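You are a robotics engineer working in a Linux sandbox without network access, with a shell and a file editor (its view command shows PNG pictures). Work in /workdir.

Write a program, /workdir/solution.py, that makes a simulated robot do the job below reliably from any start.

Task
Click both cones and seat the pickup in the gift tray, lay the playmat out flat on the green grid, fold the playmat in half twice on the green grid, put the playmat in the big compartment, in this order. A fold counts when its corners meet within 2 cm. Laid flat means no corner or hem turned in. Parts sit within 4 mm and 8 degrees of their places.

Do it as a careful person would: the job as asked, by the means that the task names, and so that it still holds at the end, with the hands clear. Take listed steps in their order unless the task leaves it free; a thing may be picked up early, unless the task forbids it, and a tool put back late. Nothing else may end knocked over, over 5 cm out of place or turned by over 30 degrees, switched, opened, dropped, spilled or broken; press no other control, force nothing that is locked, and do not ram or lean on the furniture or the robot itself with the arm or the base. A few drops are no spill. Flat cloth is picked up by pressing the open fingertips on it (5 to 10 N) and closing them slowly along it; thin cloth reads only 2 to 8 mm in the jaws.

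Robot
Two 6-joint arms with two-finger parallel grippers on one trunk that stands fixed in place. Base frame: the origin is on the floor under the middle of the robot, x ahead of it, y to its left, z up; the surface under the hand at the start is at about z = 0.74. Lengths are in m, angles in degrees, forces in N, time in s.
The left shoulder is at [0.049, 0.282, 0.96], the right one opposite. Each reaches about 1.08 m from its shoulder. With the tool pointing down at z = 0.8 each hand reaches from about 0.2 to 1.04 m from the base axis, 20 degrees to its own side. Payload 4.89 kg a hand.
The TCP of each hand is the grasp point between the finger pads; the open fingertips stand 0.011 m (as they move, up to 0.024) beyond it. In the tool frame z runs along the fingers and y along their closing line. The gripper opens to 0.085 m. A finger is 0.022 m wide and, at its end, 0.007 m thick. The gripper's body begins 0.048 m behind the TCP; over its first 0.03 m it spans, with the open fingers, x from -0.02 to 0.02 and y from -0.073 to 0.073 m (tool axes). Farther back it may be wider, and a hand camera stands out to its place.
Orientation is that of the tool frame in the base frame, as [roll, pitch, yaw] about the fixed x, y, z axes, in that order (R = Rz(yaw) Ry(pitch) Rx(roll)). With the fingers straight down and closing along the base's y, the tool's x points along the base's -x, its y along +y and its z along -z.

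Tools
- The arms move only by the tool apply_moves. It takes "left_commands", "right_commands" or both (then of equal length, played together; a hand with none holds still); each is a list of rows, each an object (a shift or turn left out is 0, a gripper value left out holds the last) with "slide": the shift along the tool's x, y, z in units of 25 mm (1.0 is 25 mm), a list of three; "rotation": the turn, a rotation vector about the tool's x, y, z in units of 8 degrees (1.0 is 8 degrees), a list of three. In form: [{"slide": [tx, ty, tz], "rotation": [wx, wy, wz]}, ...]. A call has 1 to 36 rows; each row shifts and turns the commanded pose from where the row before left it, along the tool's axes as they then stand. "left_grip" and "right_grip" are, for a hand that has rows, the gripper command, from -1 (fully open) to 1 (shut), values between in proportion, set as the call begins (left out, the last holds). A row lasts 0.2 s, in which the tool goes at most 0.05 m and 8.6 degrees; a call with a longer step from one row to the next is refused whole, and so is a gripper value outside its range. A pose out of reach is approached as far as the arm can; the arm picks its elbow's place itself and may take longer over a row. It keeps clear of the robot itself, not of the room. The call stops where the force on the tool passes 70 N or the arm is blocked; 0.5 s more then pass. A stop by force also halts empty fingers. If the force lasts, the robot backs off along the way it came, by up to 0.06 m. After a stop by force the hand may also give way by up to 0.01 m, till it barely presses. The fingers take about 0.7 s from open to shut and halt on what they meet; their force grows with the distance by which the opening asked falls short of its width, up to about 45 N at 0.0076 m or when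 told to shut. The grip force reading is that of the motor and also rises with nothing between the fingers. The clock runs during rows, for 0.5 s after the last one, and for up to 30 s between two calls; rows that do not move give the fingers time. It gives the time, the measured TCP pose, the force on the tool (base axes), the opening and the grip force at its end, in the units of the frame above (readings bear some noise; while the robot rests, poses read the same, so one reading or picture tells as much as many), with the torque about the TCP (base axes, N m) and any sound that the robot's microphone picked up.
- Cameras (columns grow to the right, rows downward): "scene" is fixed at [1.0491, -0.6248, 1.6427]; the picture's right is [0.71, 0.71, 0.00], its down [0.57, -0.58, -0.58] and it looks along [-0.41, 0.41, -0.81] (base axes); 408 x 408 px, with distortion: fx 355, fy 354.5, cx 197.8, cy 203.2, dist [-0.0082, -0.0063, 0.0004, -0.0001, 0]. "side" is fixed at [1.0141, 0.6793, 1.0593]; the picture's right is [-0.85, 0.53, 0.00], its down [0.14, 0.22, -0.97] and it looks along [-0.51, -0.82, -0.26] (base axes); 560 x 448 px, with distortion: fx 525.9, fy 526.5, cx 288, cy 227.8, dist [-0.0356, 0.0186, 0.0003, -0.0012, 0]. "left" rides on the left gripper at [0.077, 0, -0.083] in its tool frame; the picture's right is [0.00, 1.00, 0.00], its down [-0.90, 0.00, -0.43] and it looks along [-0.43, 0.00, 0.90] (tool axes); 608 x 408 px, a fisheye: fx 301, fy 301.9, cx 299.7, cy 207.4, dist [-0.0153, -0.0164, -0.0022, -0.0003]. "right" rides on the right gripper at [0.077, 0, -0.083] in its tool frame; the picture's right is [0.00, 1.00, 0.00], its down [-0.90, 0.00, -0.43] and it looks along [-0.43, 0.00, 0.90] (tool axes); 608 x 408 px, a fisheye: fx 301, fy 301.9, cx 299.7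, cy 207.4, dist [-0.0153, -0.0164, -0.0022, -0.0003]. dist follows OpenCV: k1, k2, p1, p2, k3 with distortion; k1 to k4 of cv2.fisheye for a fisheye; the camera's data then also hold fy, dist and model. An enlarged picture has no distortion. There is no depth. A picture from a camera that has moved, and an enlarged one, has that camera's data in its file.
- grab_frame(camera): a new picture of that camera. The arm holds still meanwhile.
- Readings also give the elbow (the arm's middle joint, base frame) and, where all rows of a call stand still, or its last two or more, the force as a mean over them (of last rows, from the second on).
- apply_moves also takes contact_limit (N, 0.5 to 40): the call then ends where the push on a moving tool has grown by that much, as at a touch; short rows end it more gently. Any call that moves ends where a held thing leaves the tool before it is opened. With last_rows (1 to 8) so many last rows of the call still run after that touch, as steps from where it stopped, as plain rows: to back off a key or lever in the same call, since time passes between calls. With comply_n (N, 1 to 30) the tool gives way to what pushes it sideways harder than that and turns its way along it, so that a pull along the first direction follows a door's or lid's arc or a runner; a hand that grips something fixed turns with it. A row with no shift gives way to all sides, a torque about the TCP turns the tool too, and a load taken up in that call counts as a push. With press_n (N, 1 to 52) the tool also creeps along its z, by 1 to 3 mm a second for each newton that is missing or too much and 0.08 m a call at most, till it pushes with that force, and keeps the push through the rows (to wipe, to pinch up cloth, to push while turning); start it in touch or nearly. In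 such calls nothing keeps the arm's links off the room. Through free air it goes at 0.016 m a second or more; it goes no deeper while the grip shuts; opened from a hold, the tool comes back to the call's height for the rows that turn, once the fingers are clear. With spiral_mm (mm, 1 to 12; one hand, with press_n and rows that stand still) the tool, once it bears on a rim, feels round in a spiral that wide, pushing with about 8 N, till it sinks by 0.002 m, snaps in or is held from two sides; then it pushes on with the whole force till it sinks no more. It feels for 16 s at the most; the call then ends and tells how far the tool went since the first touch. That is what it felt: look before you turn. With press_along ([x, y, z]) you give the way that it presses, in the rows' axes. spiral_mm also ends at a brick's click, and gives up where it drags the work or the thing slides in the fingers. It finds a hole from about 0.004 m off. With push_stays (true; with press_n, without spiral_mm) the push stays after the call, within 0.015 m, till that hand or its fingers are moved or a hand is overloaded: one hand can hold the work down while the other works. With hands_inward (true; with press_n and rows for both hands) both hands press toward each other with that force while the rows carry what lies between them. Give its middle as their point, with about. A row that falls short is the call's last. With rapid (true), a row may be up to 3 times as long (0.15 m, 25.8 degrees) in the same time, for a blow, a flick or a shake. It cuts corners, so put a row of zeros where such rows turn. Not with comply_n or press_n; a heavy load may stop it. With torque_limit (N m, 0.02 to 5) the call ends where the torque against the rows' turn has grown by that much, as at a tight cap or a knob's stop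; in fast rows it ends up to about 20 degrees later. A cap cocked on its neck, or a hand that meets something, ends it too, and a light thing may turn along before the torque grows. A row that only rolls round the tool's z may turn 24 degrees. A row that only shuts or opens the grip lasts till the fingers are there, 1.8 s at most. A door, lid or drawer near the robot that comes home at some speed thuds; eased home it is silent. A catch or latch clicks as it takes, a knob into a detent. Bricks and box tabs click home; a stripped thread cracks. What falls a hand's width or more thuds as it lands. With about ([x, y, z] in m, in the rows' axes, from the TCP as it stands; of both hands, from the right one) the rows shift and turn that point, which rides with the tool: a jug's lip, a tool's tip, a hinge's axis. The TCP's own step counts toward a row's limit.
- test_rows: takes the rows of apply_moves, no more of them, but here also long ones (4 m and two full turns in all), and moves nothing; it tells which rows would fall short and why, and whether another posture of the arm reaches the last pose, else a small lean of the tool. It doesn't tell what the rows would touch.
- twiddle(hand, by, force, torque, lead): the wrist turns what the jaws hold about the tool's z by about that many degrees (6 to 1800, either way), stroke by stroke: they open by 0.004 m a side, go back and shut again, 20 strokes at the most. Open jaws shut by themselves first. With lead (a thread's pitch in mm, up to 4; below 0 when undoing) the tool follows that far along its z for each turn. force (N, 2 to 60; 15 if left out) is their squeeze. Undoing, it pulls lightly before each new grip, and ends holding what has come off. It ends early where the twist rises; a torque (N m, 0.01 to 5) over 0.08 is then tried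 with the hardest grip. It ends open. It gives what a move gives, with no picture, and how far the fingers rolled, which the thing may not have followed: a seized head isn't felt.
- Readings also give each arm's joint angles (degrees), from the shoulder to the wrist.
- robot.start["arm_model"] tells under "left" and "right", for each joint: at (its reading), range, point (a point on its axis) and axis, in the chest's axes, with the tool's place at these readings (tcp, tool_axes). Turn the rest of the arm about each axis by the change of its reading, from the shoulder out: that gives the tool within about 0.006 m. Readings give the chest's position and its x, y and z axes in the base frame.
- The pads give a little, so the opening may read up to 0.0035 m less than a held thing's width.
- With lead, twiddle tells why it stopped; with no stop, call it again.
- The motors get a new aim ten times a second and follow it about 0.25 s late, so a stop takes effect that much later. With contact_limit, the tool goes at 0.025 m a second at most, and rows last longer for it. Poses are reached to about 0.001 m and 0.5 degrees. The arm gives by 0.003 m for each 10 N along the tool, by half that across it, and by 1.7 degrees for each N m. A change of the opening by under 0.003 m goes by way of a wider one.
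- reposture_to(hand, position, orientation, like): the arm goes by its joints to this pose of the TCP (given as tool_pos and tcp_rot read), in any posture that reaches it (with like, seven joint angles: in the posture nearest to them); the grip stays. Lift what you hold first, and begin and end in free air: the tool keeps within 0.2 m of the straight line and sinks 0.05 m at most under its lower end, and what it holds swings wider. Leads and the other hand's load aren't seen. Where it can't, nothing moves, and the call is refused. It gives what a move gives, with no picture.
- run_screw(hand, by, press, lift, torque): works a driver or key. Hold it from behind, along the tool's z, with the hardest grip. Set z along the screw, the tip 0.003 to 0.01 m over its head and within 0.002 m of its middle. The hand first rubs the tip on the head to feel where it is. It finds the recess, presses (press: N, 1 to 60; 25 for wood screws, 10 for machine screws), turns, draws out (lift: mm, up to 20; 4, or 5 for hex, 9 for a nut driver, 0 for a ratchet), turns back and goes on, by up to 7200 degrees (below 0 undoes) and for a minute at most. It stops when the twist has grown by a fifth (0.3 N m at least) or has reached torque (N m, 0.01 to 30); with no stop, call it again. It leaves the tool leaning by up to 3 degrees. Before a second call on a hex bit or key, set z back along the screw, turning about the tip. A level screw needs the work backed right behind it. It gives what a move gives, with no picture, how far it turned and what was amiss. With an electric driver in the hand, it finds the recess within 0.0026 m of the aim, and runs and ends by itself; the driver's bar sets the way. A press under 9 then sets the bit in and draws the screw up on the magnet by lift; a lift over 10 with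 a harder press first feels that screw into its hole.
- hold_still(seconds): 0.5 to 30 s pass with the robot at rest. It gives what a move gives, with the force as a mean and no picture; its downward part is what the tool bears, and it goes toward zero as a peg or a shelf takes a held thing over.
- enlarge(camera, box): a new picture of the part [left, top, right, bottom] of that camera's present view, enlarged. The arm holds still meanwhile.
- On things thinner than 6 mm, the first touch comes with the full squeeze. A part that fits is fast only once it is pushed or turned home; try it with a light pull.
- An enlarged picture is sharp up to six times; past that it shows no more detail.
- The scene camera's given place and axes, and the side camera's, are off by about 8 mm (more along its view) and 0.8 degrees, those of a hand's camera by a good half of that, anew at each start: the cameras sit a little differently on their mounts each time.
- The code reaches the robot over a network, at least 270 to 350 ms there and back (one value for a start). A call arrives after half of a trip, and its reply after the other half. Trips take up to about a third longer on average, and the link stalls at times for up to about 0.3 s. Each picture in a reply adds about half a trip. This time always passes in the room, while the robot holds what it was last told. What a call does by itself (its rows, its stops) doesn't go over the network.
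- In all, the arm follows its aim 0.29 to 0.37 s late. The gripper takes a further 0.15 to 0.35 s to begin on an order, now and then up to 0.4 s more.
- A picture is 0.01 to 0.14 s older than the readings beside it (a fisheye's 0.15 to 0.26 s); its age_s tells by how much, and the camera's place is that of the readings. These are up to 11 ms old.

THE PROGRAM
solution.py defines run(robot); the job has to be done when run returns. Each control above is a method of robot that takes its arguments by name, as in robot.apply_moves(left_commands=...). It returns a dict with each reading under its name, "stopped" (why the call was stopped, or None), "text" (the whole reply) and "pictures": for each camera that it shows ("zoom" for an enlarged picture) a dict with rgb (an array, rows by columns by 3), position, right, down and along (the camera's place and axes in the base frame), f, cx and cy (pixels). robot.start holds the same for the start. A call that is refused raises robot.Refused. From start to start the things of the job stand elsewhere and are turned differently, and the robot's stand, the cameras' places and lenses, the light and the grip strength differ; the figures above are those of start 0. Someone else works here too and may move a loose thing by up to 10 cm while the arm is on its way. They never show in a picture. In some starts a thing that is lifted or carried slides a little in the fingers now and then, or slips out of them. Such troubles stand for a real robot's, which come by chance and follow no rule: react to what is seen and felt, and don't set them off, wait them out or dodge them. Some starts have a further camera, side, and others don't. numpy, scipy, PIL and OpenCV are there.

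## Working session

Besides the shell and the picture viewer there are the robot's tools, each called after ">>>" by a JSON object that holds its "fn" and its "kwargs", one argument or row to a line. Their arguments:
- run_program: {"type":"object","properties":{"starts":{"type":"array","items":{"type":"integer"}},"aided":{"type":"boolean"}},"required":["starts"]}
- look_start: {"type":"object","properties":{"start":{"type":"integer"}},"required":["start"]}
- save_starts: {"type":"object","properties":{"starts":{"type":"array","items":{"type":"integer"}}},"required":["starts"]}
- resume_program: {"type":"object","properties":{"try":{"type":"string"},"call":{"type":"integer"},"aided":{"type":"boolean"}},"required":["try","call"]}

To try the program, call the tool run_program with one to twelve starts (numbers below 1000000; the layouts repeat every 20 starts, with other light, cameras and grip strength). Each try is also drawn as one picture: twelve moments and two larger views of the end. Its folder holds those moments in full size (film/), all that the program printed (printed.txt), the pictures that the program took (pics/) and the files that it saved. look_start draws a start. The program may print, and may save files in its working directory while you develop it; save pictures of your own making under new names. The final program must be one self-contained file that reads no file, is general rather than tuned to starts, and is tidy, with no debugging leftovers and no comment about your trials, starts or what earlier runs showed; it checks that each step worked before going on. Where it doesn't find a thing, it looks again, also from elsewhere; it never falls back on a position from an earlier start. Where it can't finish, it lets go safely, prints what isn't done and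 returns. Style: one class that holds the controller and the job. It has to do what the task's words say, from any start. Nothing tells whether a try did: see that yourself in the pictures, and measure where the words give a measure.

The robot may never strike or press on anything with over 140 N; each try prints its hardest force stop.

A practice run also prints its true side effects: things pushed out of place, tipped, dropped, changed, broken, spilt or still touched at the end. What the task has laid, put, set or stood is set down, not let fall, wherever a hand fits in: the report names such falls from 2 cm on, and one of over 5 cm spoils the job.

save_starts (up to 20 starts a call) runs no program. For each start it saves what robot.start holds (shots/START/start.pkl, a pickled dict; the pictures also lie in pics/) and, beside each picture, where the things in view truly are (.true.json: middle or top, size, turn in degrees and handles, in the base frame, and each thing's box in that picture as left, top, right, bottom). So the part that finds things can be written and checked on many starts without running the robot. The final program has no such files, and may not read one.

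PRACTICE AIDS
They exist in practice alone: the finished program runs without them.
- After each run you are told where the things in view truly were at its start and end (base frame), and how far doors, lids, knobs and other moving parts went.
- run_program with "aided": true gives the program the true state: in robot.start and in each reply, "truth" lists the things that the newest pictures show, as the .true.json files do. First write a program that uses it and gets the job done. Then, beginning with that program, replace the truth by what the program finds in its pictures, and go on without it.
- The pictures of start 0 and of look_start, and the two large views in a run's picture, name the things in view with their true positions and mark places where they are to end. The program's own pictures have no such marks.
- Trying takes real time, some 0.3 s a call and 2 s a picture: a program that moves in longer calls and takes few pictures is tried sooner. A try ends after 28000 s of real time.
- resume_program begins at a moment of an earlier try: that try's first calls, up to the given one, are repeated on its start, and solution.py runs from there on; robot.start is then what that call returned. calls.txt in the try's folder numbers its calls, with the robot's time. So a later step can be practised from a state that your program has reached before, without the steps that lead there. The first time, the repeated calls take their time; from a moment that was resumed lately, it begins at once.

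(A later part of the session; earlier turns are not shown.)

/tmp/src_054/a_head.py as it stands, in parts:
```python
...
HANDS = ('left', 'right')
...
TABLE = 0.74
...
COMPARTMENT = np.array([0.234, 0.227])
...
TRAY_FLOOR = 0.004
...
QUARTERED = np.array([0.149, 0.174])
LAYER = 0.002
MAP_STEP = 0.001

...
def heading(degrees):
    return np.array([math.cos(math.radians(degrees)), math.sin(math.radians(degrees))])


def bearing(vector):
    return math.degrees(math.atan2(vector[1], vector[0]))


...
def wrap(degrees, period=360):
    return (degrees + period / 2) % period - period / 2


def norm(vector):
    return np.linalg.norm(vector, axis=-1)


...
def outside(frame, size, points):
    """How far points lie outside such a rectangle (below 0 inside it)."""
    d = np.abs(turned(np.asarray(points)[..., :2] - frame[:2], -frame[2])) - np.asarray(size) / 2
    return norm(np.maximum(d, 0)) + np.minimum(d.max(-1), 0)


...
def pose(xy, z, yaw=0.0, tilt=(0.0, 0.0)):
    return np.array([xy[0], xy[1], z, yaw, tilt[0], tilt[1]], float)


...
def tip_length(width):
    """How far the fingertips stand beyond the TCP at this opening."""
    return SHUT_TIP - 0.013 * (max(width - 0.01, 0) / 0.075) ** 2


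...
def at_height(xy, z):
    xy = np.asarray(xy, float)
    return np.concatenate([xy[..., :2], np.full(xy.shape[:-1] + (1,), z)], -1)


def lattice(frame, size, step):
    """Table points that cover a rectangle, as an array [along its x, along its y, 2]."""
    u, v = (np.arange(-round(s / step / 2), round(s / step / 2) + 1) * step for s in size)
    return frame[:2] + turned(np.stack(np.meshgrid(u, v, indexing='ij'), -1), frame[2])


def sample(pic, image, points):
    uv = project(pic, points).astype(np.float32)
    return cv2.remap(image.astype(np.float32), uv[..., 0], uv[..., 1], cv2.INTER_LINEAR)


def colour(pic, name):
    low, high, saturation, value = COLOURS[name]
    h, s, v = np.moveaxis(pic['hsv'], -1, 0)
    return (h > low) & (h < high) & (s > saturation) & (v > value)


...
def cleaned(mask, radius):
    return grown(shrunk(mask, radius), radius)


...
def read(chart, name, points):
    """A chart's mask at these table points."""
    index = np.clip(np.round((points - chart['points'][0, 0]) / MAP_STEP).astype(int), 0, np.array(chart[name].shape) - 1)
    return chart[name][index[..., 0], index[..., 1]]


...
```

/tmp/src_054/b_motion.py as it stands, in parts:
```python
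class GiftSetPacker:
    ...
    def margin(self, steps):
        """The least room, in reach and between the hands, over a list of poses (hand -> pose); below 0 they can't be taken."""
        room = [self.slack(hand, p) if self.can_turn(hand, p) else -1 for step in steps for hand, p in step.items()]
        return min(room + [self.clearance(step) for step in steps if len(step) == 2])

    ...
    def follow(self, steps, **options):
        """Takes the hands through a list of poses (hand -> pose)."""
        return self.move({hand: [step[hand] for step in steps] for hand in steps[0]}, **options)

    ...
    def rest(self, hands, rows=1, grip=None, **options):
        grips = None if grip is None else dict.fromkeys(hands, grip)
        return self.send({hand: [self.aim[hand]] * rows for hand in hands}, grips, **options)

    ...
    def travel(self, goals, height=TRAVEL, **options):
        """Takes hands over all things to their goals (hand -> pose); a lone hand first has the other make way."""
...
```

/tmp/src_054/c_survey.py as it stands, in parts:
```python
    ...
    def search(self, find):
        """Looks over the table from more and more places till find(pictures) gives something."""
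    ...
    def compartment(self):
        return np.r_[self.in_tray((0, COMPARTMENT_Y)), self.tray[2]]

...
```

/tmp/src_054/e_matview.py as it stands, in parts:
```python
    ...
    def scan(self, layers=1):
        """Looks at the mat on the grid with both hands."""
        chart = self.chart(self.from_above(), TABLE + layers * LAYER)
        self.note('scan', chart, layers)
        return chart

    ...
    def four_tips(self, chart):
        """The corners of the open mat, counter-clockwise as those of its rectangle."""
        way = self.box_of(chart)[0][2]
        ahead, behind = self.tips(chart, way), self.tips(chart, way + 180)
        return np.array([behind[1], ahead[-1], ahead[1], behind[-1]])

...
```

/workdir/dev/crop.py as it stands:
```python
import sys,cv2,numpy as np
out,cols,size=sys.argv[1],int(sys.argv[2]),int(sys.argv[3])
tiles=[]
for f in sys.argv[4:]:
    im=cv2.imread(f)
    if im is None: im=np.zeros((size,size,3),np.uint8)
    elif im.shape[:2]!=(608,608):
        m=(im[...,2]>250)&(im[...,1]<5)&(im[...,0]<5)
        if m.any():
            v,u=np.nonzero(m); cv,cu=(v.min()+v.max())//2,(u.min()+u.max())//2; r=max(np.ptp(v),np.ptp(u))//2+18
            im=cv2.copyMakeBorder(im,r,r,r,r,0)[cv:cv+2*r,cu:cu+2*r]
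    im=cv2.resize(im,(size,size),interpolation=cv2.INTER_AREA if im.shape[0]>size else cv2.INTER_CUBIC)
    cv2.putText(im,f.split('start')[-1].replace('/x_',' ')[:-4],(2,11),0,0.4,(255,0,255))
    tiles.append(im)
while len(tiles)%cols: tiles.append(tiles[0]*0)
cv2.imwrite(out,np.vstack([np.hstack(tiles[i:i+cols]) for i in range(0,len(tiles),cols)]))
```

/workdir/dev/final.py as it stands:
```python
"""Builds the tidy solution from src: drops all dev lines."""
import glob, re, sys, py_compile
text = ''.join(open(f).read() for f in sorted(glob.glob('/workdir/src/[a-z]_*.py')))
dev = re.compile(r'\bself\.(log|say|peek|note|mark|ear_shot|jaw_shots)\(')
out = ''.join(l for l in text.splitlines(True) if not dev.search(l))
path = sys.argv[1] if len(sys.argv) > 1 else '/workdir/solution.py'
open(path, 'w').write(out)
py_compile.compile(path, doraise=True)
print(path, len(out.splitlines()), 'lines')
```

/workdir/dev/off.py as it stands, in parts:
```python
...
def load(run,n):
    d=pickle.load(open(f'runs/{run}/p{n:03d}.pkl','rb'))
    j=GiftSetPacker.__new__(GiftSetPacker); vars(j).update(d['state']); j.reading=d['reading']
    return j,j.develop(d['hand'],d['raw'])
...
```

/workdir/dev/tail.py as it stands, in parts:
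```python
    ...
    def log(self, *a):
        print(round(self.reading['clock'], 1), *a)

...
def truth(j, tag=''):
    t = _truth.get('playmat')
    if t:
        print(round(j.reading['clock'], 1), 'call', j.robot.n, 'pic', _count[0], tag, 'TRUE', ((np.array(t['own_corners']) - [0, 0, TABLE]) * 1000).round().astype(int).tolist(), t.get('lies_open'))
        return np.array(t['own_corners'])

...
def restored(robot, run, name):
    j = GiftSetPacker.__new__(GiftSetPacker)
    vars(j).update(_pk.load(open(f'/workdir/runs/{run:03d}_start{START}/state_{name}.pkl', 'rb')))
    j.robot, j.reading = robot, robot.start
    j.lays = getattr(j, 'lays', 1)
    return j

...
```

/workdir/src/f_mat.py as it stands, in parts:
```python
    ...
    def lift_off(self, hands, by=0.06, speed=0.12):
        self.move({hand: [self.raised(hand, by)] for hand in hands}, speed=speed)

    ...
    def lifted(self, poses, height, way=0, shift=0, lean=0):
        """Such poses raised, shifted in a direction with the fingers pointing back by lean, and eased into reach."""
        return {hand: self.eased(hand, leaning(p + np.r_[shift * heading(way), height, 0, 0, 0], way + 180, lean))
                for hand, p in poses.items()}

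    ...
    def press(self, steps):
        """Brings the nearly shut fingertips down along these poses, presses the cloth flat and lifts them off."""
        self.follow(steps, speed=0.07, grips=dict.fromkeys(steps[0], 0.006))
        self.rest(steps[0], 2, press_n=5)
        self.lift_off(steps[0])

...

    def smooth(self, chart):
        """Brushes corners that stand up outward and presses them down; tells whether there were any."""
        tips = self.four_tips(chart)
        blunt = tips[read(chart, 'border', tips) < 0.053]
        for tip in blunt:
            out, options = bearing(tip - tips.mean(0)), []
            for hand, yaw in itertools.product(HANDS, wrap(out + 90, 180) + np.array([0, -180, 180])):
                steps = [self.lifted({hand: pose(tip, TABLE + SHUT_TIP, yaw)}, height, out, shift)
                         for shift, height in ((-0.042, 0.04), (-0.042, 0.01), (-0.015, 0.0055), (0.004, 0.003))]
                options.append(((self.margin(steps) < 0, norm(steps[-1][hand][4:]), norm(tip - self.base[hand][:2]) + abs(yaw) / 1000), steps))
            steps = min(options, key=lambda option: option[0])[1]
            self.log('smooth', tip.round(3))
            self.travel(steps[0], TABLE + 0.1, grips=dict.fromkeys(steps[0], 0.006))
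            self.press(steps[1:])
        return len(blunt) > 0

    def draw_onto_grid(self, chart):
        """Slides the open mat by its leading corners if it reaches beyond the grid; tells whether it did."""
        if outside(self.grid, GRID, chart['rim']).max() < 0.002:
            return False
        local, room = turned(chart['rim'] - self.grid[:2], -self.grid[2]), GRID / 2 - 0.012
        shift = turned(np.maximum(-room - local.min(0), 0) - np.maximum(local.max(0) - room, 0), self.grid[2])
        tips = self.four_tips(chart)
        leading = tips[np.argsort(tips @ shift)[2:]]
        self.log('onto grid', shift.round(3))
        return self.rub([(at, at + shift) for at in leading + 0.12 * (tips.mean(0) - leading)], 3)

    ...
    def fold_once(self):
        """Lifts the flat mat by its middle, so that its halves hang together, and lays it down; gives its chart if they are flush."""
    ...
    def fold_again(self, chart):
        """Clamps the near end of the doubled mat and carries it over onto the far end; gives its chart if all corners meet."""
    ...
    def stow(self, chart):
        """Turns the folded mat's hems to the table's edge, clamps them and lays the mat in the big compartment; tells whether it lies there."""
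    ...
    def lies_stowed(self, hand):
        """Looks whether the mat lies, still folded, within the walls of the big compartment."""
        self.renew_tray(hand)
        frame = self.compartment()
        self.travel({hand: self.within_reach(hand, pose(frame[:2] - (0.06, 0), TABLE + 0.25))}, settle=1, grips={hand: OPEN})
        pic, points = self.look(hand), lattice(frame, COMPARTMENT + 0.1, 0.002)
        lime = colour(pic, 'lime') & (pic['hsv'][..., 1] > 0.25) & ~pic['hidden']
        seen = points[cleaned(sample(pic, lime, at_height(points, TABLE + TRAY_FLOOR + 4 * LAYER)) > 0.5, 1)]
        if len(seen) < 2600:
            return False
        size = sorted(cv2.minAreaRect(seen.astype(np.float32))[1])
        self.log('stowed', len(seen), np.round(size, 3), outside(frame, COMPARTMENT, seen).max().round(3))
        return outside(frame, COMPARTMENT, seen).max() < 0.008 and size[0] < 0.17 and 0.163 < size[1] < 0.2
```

View /workdir/view/v1.png

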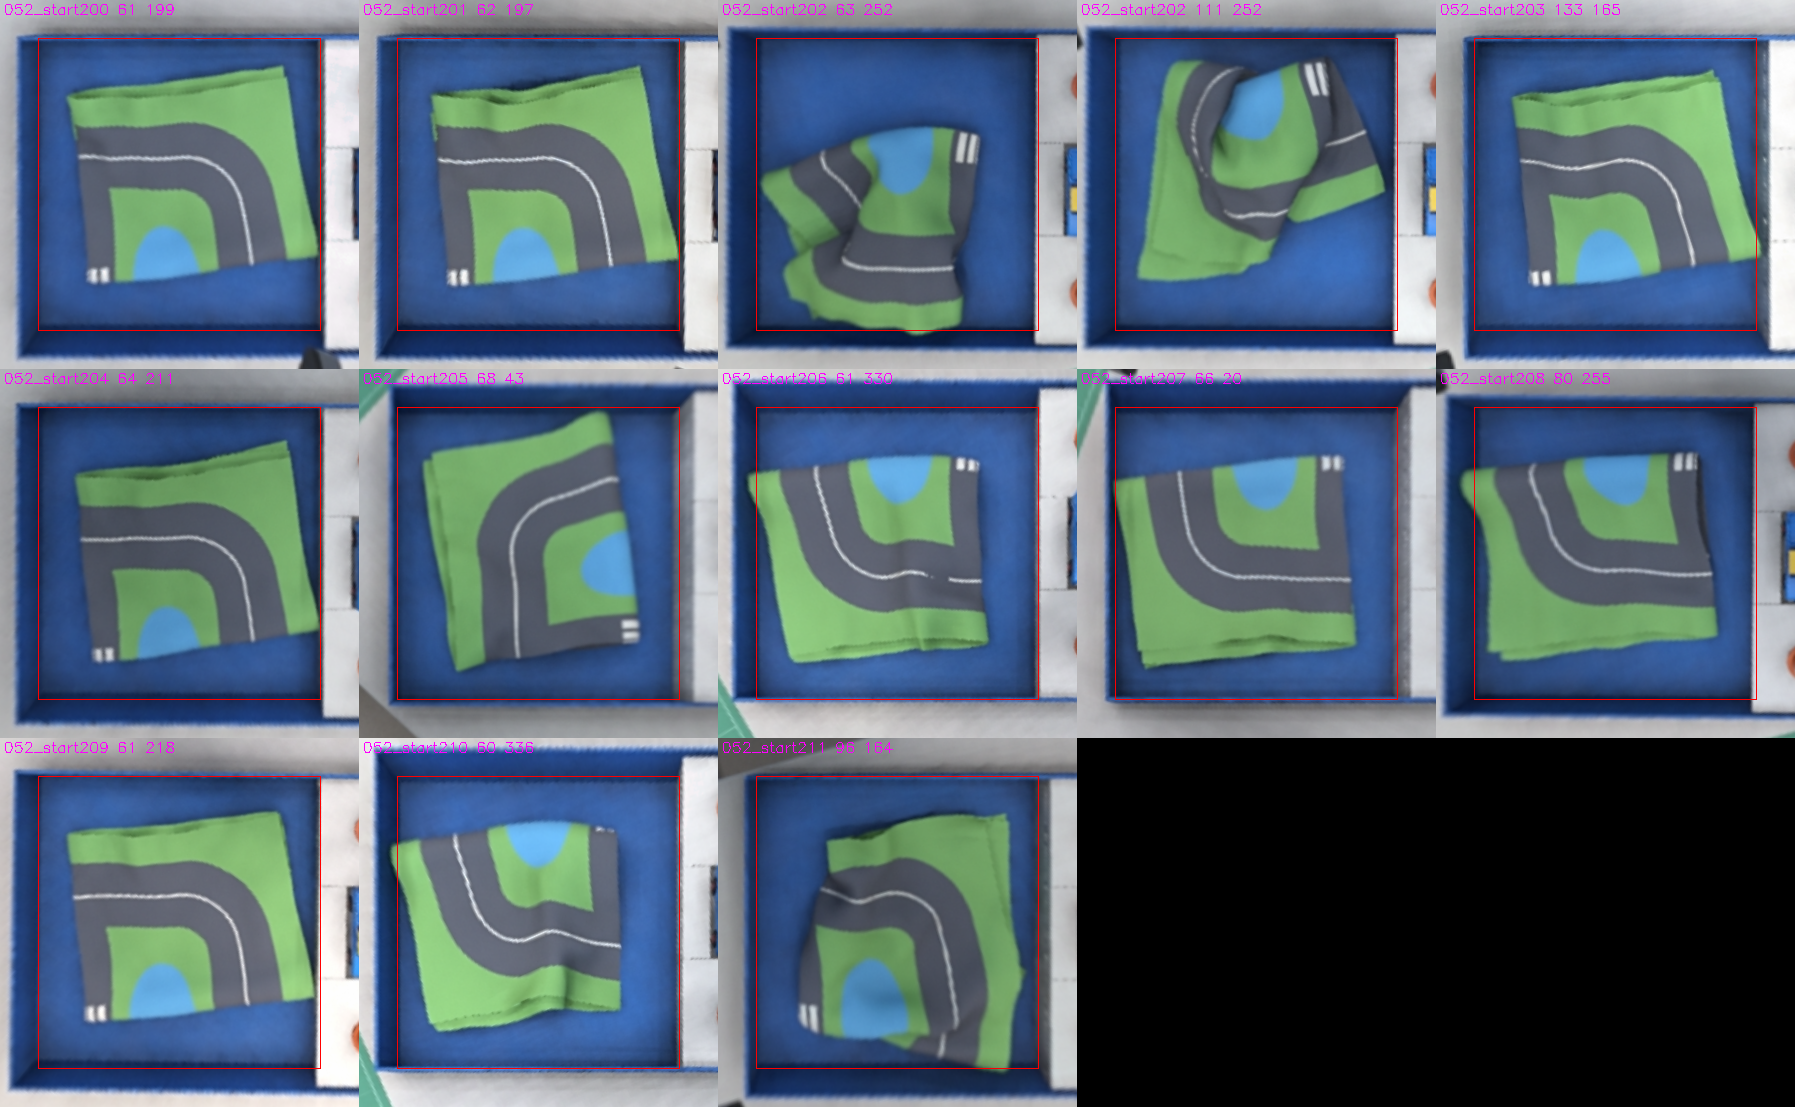

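```bash
cd /workdir && python3 - <<'EOF'
s=open('src/f_mat.py').read()
a=s.index("    def smooth(self, chart):"); b=s.index("    def draw_onto_grid")
s=s[:a]+'''    def approach_corner(self, chart, k, opening, path):
        """Brings the handiest hand to the start of a path along the middle line of a corner; gives the path's further poses.

        The path lists distances outward from where the corner's tip would lie flat, each with a height.
        """
        tips = self.four_tips(chart)
        out, options = bearing(tips[k] - tips.mean(0)), []
        tip = tips[k] + min(CORNER_BORDER - read(chart, 'border', tips[k]), 0.01) * heading(out)
        for hand, yaw in itertools.product(HANDS, wrap(out + 90, 180) + np.array([0, -180, 180])):
            steps = [self.lifted({hand: pose(tip, TABLE + tip_length(opening), yaw)}, height, out, run) for run, height in path]
            options.append(((self.margin(steps) < 0, norm(steps[-1][hand][4:]), norm(tip - self.base[hand][:2]) + abs(yaw) / 1000), steps))
        steps = min(options, key=lambda option: option[0])[1]
        self.log('smooth', tip.round(3))
        self.travel(steps[0], TABLE + 0.1, grips=dict.fromkeys(steps[0], opening))
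        return steps[1:]

    def smooth(self, chart):
        """Brushes corners that curl up outward and bends them back a little between the fingers; tells whether there were any."""
        lacks = CORNER_BORDER - read(chart, 'border', self.four_tips(chart))
        curled = np.flatnonzero(lacks > 0.0045)
        for k in curled:
            if lacks[k] > 0.0068:
                self.press(self.approach_corner(chart, k, 0.006, ((-0.05, 0.04), (-0.05, 0.01), (-0.023, 0.0055), (-0.004, 0.003))))
                chart = self.scan() or chart
            steps = self.approach_corner(chart, k, 0.024, ((-0.023, 0.04), (-0.023, 0.018), (-0.017, 0.003)))
            self.follow(steps, speed=0.05, settle=1)
            for rows, opening in ((2, 0.024), (8, 0.011), (2, 0.024)):
                self.rest(steps[0], rows, grip=opening, press_n=6)
            self.lift_off(steps[0])
        return len(curled) > 0

'''+s[b:]
s=s.replace("if len(seen) < 2600:","if len(seen) < 2250:").replace("0.163 < size[1] < 0.2","0.15 < size[1] < 0.2")
open('src/f_mat.py','w').write(s)
s=open('src/a_head.py').read()
s=s.replace("LAYER = 0.002\n","CORNER_BORDER = 0.059               # From the tip of a flat corner to the printed road.\nLAYER = 0.002\n")
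open('src/a_head.py','w').write(s)
EOF
cat > dev/a67.py <<'EOF'
exec(open('/workdir/dev/off.py').read())
for run, n in (('054_start218', 75), ('054_start220', 63), ('052_start202', 63), ('052_start210', 60)):
    j, pic = load(run, n)
    frame = j.compartment(); points = lattice(frame, COMPARTMENT + 0.1, 0.002)
    lime = colour(pic, 'lime') & (pic['hsv'][..., 1] > 0.25) & ~pic['hidden']
    seen = points[cleaned(sample(pic, lime, at_height(points, TABLE + TRAY_FLOOR + 4 * LAYER)) > 0.5, 1)]
    print(run, len(seen), np.round(sorted(cv2.minAreaRect(seen.astype(np.float32))[1]), 3), outside(frame, COMPARTMENT, seen).max().round(3))
EOF
python3 dev/a67.py
cat > dev/e47.py <<'EOF'
PEEK = False
@logged
def run(robot):
    j = restored(robot, 54, 'flat')
    doubled = j.fold_once()
    quartered = doubled and j.fold_again(doubled)
    j.log('RESULT', bool(doubled), bool(quartered), quartered and j.stow(quartered))
    truth(j, 'end')
EOF
dev/build.sh dev/e47.py
```

```text
054_start218 2594 [0.15  0.161] -0.013
054_start220 2718 [0.152 0.159] -0.023
052_start202 2022 [0.152 0.161] 0.001
052_start210 2874 [0.155 0.162] 0.003
```

>>> {"fn": "resume_program", "kwargs": {
  "try": "054_start219",
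  "call": 177,
  "aided": true
}}

```text
start 219: the program ran to its end; ended at 617 s after 112 calls; force stops 0; side effects: none; picture: runs/057_start219/film.png
truly, at the start (base frame, m): gift tray middle [0.73, -0.485, 0.76], turned -173.0 degrees; mini pickup middle [0.669, 0.293, 0.757], turned -96.0 degrees; traffic cone middle [0.67, 0.211, 0.764], turned -77.0 degrees; traffic cone middle [0.578, 0.063, 0.76], turned -94.0 degrees; playmat middle [0.887, 0.205, 0.76], its own corners [[0.864, 0.32, 0.745], [0.802, 0.153, 0.746], [0.91, 0.088, 0.778], [0.982, 0.264, 0.745]], 29% lying open; green grid top [0.7, -0.09, 0.74], turned 90.0 degrees; big compartment top [0.734, -0.523, 0.744], turned -173.0 degrees; toy tray middle [0.673, 0.295, 0.746], turned -80.0 degrees; yellow plug middle [0.545, 0.477, 0.746], turned 0.0 degrees; red plug middle [0.645, 0.482, 0.746], turned 0.0 degrees; black plug middle [0.595, 0.525, 0.746], turned 0.0 degrees; green plug middle [0.695, 0.507, 0.746], turned 0.0 degrees; mat tray middle [0.887, 0.208, 0.757], turned -116.0 degrees
truly, at the end (base frame, m): gift tray middle [0.729, -0.485, 0.76], turned -173.0 degrees; mini pickup middle [0.715, -0.372, 0.775], turned -173.0 degrees; traffic cone middle [0.638, -0.381, 0.79], turned -78.0 degrees; traffic cone middle [0.793, -0.362, 0.79], turned -94.0 degrees; playmat middle [0.732, -0.521, 0.748], its own corners [[0.64, -0.448, 0.749], [0.645, -0.454, 0.745], [0.657, -0.449, 0.753], [0.647, -0.452, 0.75]], 27% lying open; green grid top [0.7, -0.09, 0.74], turned 90.0 degrees; big compartment top [0.734, -0.523, 0.744], turned -173.0 degrees; yellow plug middle [0.545, 0.477, 0.746], turned 0.0 degrees; black plug middle [0.595, 0.525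, 0.746], turned 0.0 degrees; red plug middle [0.645, 0.482, 0.746], turned 0.0 degrees; green plug middle [0.695, 0.507, 0.746], turned 0.0 degrees; toy tray middle [0.673, 0.295, 0.746], turned -80.0 degrees
```

```bash
cd /workdir; grep -E "TRUE|flatness|smooth|RESULT|folded|stowed|lopsided|Error|tauten" runs/057_start219/log.txt | cut -c1-220; python3 dev/crop.py view/v2.png 5 360 runs/057_start219/x_*.png
```

```text
365.6 call 3 pic 2 scan TRUE [[867, 13, 1], [515, -5, 16], [535, -293, 6], [879, -278, 1]] 0.96
365.6 flatness [ 0.693 -0.141  2.068] [0.358 0.301] 0.953 [0.059 0.059 0.065 0.053] 0.022 -0.021 True True
365.6 tauten 0.015 0 1 -0.005
365.6 smooth [ 0.51 -0.  ]
389.6 call 13 pic 4 scan TRUE [[863, 15, 1], [510, -1, 5], [532, -291, 6], [875, -275, 1]] 0.95
389.6 flatness [ 0.691 -0.139  1.69 ] [0.357 0.298] 0.952 [0.059 0.059 0.065 0.054] 0.022 -0.02 True True
389.6 tauten 0.014 0 1 -0.005
389.6 call 13 pic 4 flat TRUE [[863, 15, 1], [510, -1, 5], [532, -291, 6], [875, -275, 1]] 0.95
407.8 lopsided {-1: np.float64(0.0010000000000000009), 1: np.float64(0.009000000000000008)} [0.0026, 0.0022]
434.9 call 32 pic 8 scan TRUE [[817, -187, 10], [813, -180, 1], [519, -183, 1], [518, -185, 4]] 0.51
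434.9 call 32 pic 8 fold1 TRUE [[817, -187, 10], [813, -180, 1], [519, -183, 1], [518, -185, 4]] 0.51
434.9 folded [[0.293, 0.174], [0.3, 0.177]] [0.059 0.068] [0.184 0.309]
452.1 call 41 pic 10 scan TRUE [[757, -188, 10], [755, -181, 1], [462, -163, -3], [460, -166, 1]] 0.51
468.1 call 50 pic 12 scan TRUE [[755, -182, 10], [752, -175, 1], [462, -165, -5], [461, -167, -1]] 0.52
495.2 call 62 pic 14 mid TRUE [[757, -182, 9], [755, -175, 1], [703, -176, 93], [705, -176, 96]] 0.27
498.9 call 65 pic 16 mid TRUE [[757, -182, 9], [755, -175, 1], [730, -176, 54], [733, -177, 57]] 0.26
510.7 call 71 pic 18 scan TRUE [[763, -181, 5], [760, -174, 1], [751, -177, 9], [761, -176, 7]] 0.27
510.7 call 71 pic 18 fold2 TRUE [[763, -181, 5], [760, -174, 1], [751, -177, 9], [761, -176, 7]] 0.27
510.7 folded [[0.142, 0.178], [0.149, 0.179]] [0.024 0.071] [0.155 0.184]
537.5 call 81 pic 20 scan TRUE [[530, -4, 5], [532, -12, 1], [542, -8, 9], [532, -9, 7]] 0.27
558.9 call 90 pic 22 scan TRUE [[456, 18, -7], [460, 9, -12], [465, 14, 4], [457, 13, -5]] 0.26
558.9 call 90 pic 22 twisted TRUE [[456, 18, -7], [460, 9, -12], [465, 14, 4], [457, 13, -5]] 0.26
607.9 call 108 pic 23 stowed TRUE [[640, -448, 9], [645, -454, 5], [657, -449, 13], [647, -452, 10]] 0.27
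STATE stowed call 108 clock 607.9 wall 601
615.9 stowed 3125 [0.153 0.176] -0.02
615.9 RESULT True True True
615.9 call 112 pic 25 end TRUE [[640, -448, 9], [645, -454, 5], [657, -449, 13], [647, -452, 10]] 0.27
```

View /workdir/view/v2.png

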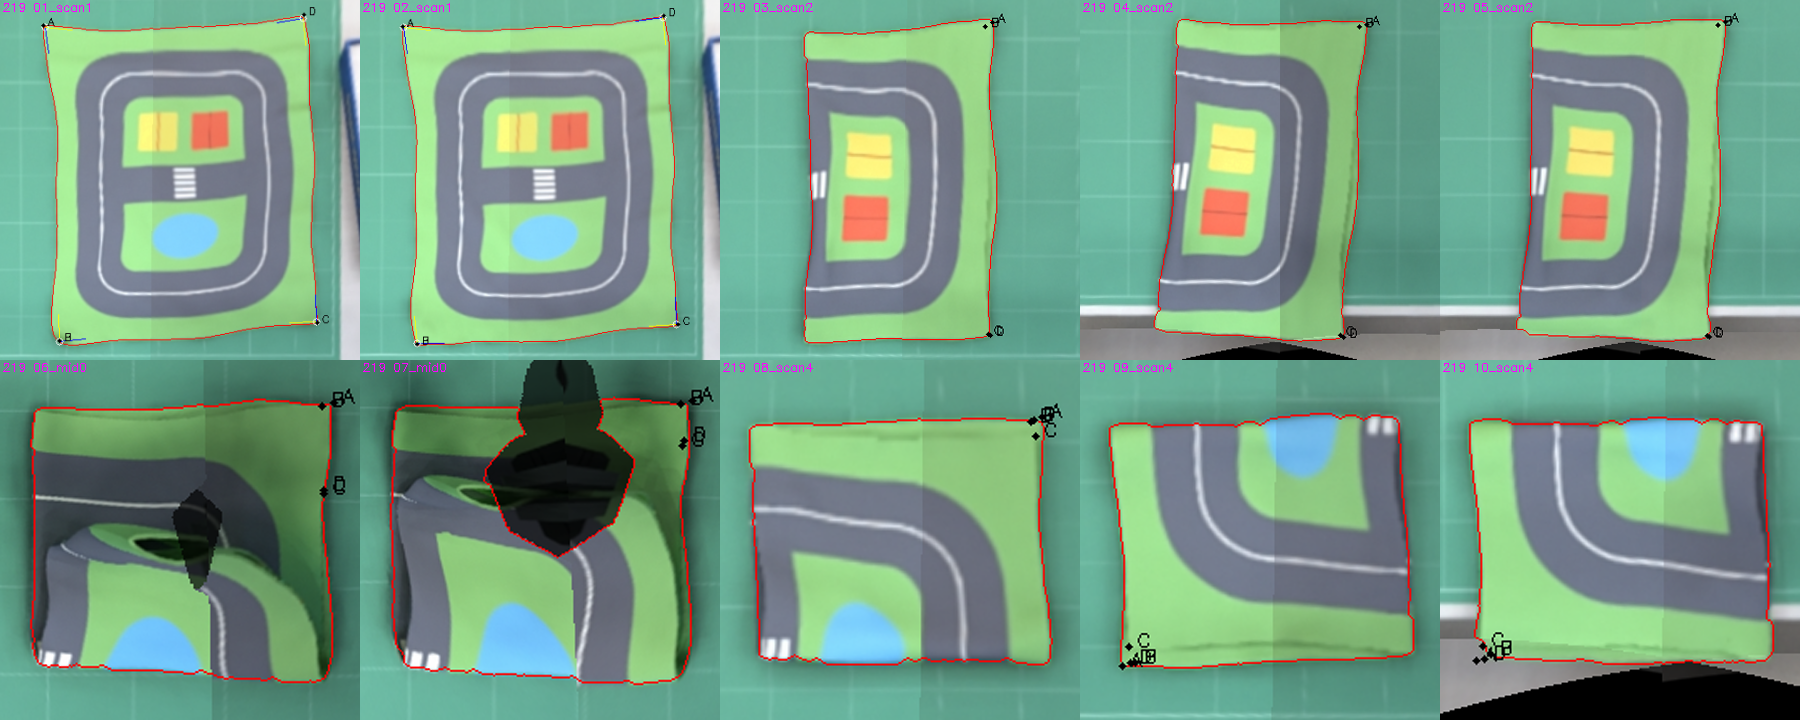

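```bash
cd /workdir && ls runs | sed 's/_start.*//' | uniq -c | tail -16 | tr '\n' ' '; python3 - <<'EOF'
import glob,re,json,numpy as np,itertools
np.set_printoptions(suppress=True, linewidth=200)
for f in sorted(glob.glob('runs/04[4-9]_*/log.txt')+glob.glob('runs/05[0-7]_*/log.txt')):
    out=[]
    for l in open(f):
        m=re.search(r' (fold2|twisted|stowed) TRUE (\[\[.*\]\])',l)
        if m:
            c=np.array(json.loads(m.group(2)),float)
            gap=max(np.linalg.norm(a-b) for a,b in itertools.combinations(c,2))
            d=(c-c.mean(0))[:,:2].round().astype(int)
            out.append(f'{m.group(1)} {gap:.0f} '+(str(d.T.tolist()) if m.group(1)!='twisted' else ''))
    if out: print(f[5:-8],' | '.join(out))
EOF
```

```text
      1 042       1 043       1 044       1 045       1 046      12 047       1 048      12 049      12 050      12 051      12 052       1 053      12 054       1 055       1 056       1 057 044_start24 fold2 13 [[3, -5, -5, 6], [0, 3, -3, 1]]
045_start24 fold2 18 [[10, 2, -6, -6], [1, 4, -2, -3]]
046_start24 fold2 8 [[4, -1, -3, 1], [-2, 4, 0, -1]]
047_start20 fold2 9 [[2, -2, -2, 2], [-3, 5, 0, -1]]
047_start22 fold2 12 [[0, -6, 1, 5], [-4, 3, 0, 0]] | twisted 11 
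047_start23 fold2 11 [[0, -2, -2, 4], [-4, 7, -2, 0]]
047_start24 fold2 10 [[0, -2, -2, 4], [-5, 5, -1, 2]] | twisted 11 
047_start26 fold2 12 [[0, -4, 0, 4], [0, 6, -4, -2]]
047_start27 fold2 11 [[3, -2, -5, 5], [-1, 5, -3, 0]] | twisted 11 
047_start28 fold2 22 [[6, -2, 3, -7], [-4, 6, 3, -6]]
047_start29 fold2 16 [[3, 2, -6, 1], [-2, 8, -4, -2]] | twisted 18 
047_start33 fold2 10 [[4, -2, -4, 2], [-2, 2, 0, 0]]
047_start36 fold2 27 [[3, 16, -9, -11], [-2, 2, -6, 6]] | twisted 27 
047_start38 fold2 10 [[3, -1, -5, 4], [-4, 5, -1, 0]]
047_start39 fold2 10 [[2, -1, -4, 4], [-5, 2, 1, 1]] | twisted 10 
048_start24 fold2 9 [[3, -5, 1, 1], [-2, 1, 1, -1]] | twisted 8  | stowed 11 [[-5, 6, 1, -1], [-3, 0, 1, 2]]
050_start21 fold2 14 [[8, -6, 1, -3], [1, 2, 3, -7]] | twisted 15  | stowed 20 [[-10, 5, 1, 4], [-6, -2, -2, 8]]
050_start22 fold2 8 [[2, -2, -2, 2], [-2, 4, -2, 0]] | twisted 12  | stowed 14 [[1, -5, 2, 1], [6, 4, -8, -4]]
050_start25 fold2 8 [[1, -3, -1, 4], [-3, 4, 0, 0]] | twisted 9  | stowed 10 [[0, -2, 2, 0], [5, -5, -2, 1]]
050_start28 fold2 6 [[1, -2, -1, 2], [-2, 2, -1, 1]] | twisted 10  | stowed 8 [[4, -2, 0, 0], [3, -1, -3, 2]]
050_start30 fold2 10 [[-1, -2, -2, 6], [-2, 5, -2, -1]] | twisted 15  | stowed 14 [[-2, -2, 8, -3], [2, -6, 2, 2]]
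050_start31 fold2 9 [[2, -4, 0, 4], [-2, 1, 0, 0]] | twisted 11  | stowed 49 [[-10, 0, 4, 6], [-10, -28, 20, 18]]
050_start32 fold2 12 [[2, -2, -2, 0], [-6, 2, 4, -2]] | twisted 14  | stowed 13 [[-8, 1, 4, 2], [2, -6, 1, 4]]
050_start34 fold2 8 [[2, -2, -1, 1], [-4, 0, 2, 3]] | twisted 9  | stowed 10 [[-4, 0, 4, 0], [3, -2, 0, -2]]
050_start35 fold2 9 [[0, -4, 2, 4], [-3, 3, 0, -1]] | twisted 8  | stowed 9 [[-4, 4, 1, -2], [0, -3, 2, 1]]
050_start36 fold2 7 [[-2, -1, -2, 4], [-2, 2, -1, 0]] | twisted 14  | stowed 14 [[-2, 0, 4, -2], [-1, -5, 4, 2]]
050_start37 fold2 35 [[8, -10, -4, 6], [-14, 8, 16, -10]] | twisted 39  | stowed 32 [[14, -12, -10, 8], [6, -10, -2, 6]]
050_start39 fold2 9 [[2, -1, -4, 4], [-4, 0, 0, 4]] | twisted 16  | stowed 15 [[-5, -1, 9, -2], [4, -2, 4, -5]]
053_start211 fold2 7 [[1, -2, -1, 2], [-2, 4, -2, 0]] | twisted 10  | stowed 9 [[-4, 0, 4, 0], [2, -4, 0, 2]]
057_start219 fold2 13 [[4, 1, -8, 2], [-4, 3, 0, 1]] | twisted 17  | stowed 17 [[-7, -2, 10, 0], [3, -3, 2, -1]]
```

```bash
cd /workdir && python3 dev/final.py && python3 dev/lint.py solution.py; grep -n -E "pickle|open\(|imwrite|self\.log|self\.say|_tb|truth" solution.py; cp solution.py /tmp/solution_058.py; rm -rf /tmp/src_058; cp -r src /tmp/src_058
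```

```text
/workdir/solution.py 2023 lines
undefined set()
unused method __init__
unused attrs set()
long lines 16 158
1309:    def lies_open(self, chart):
1687:                if self.lies_open(chart) and (self.lays >= 4 or not self.lies_askew(chart)):
```

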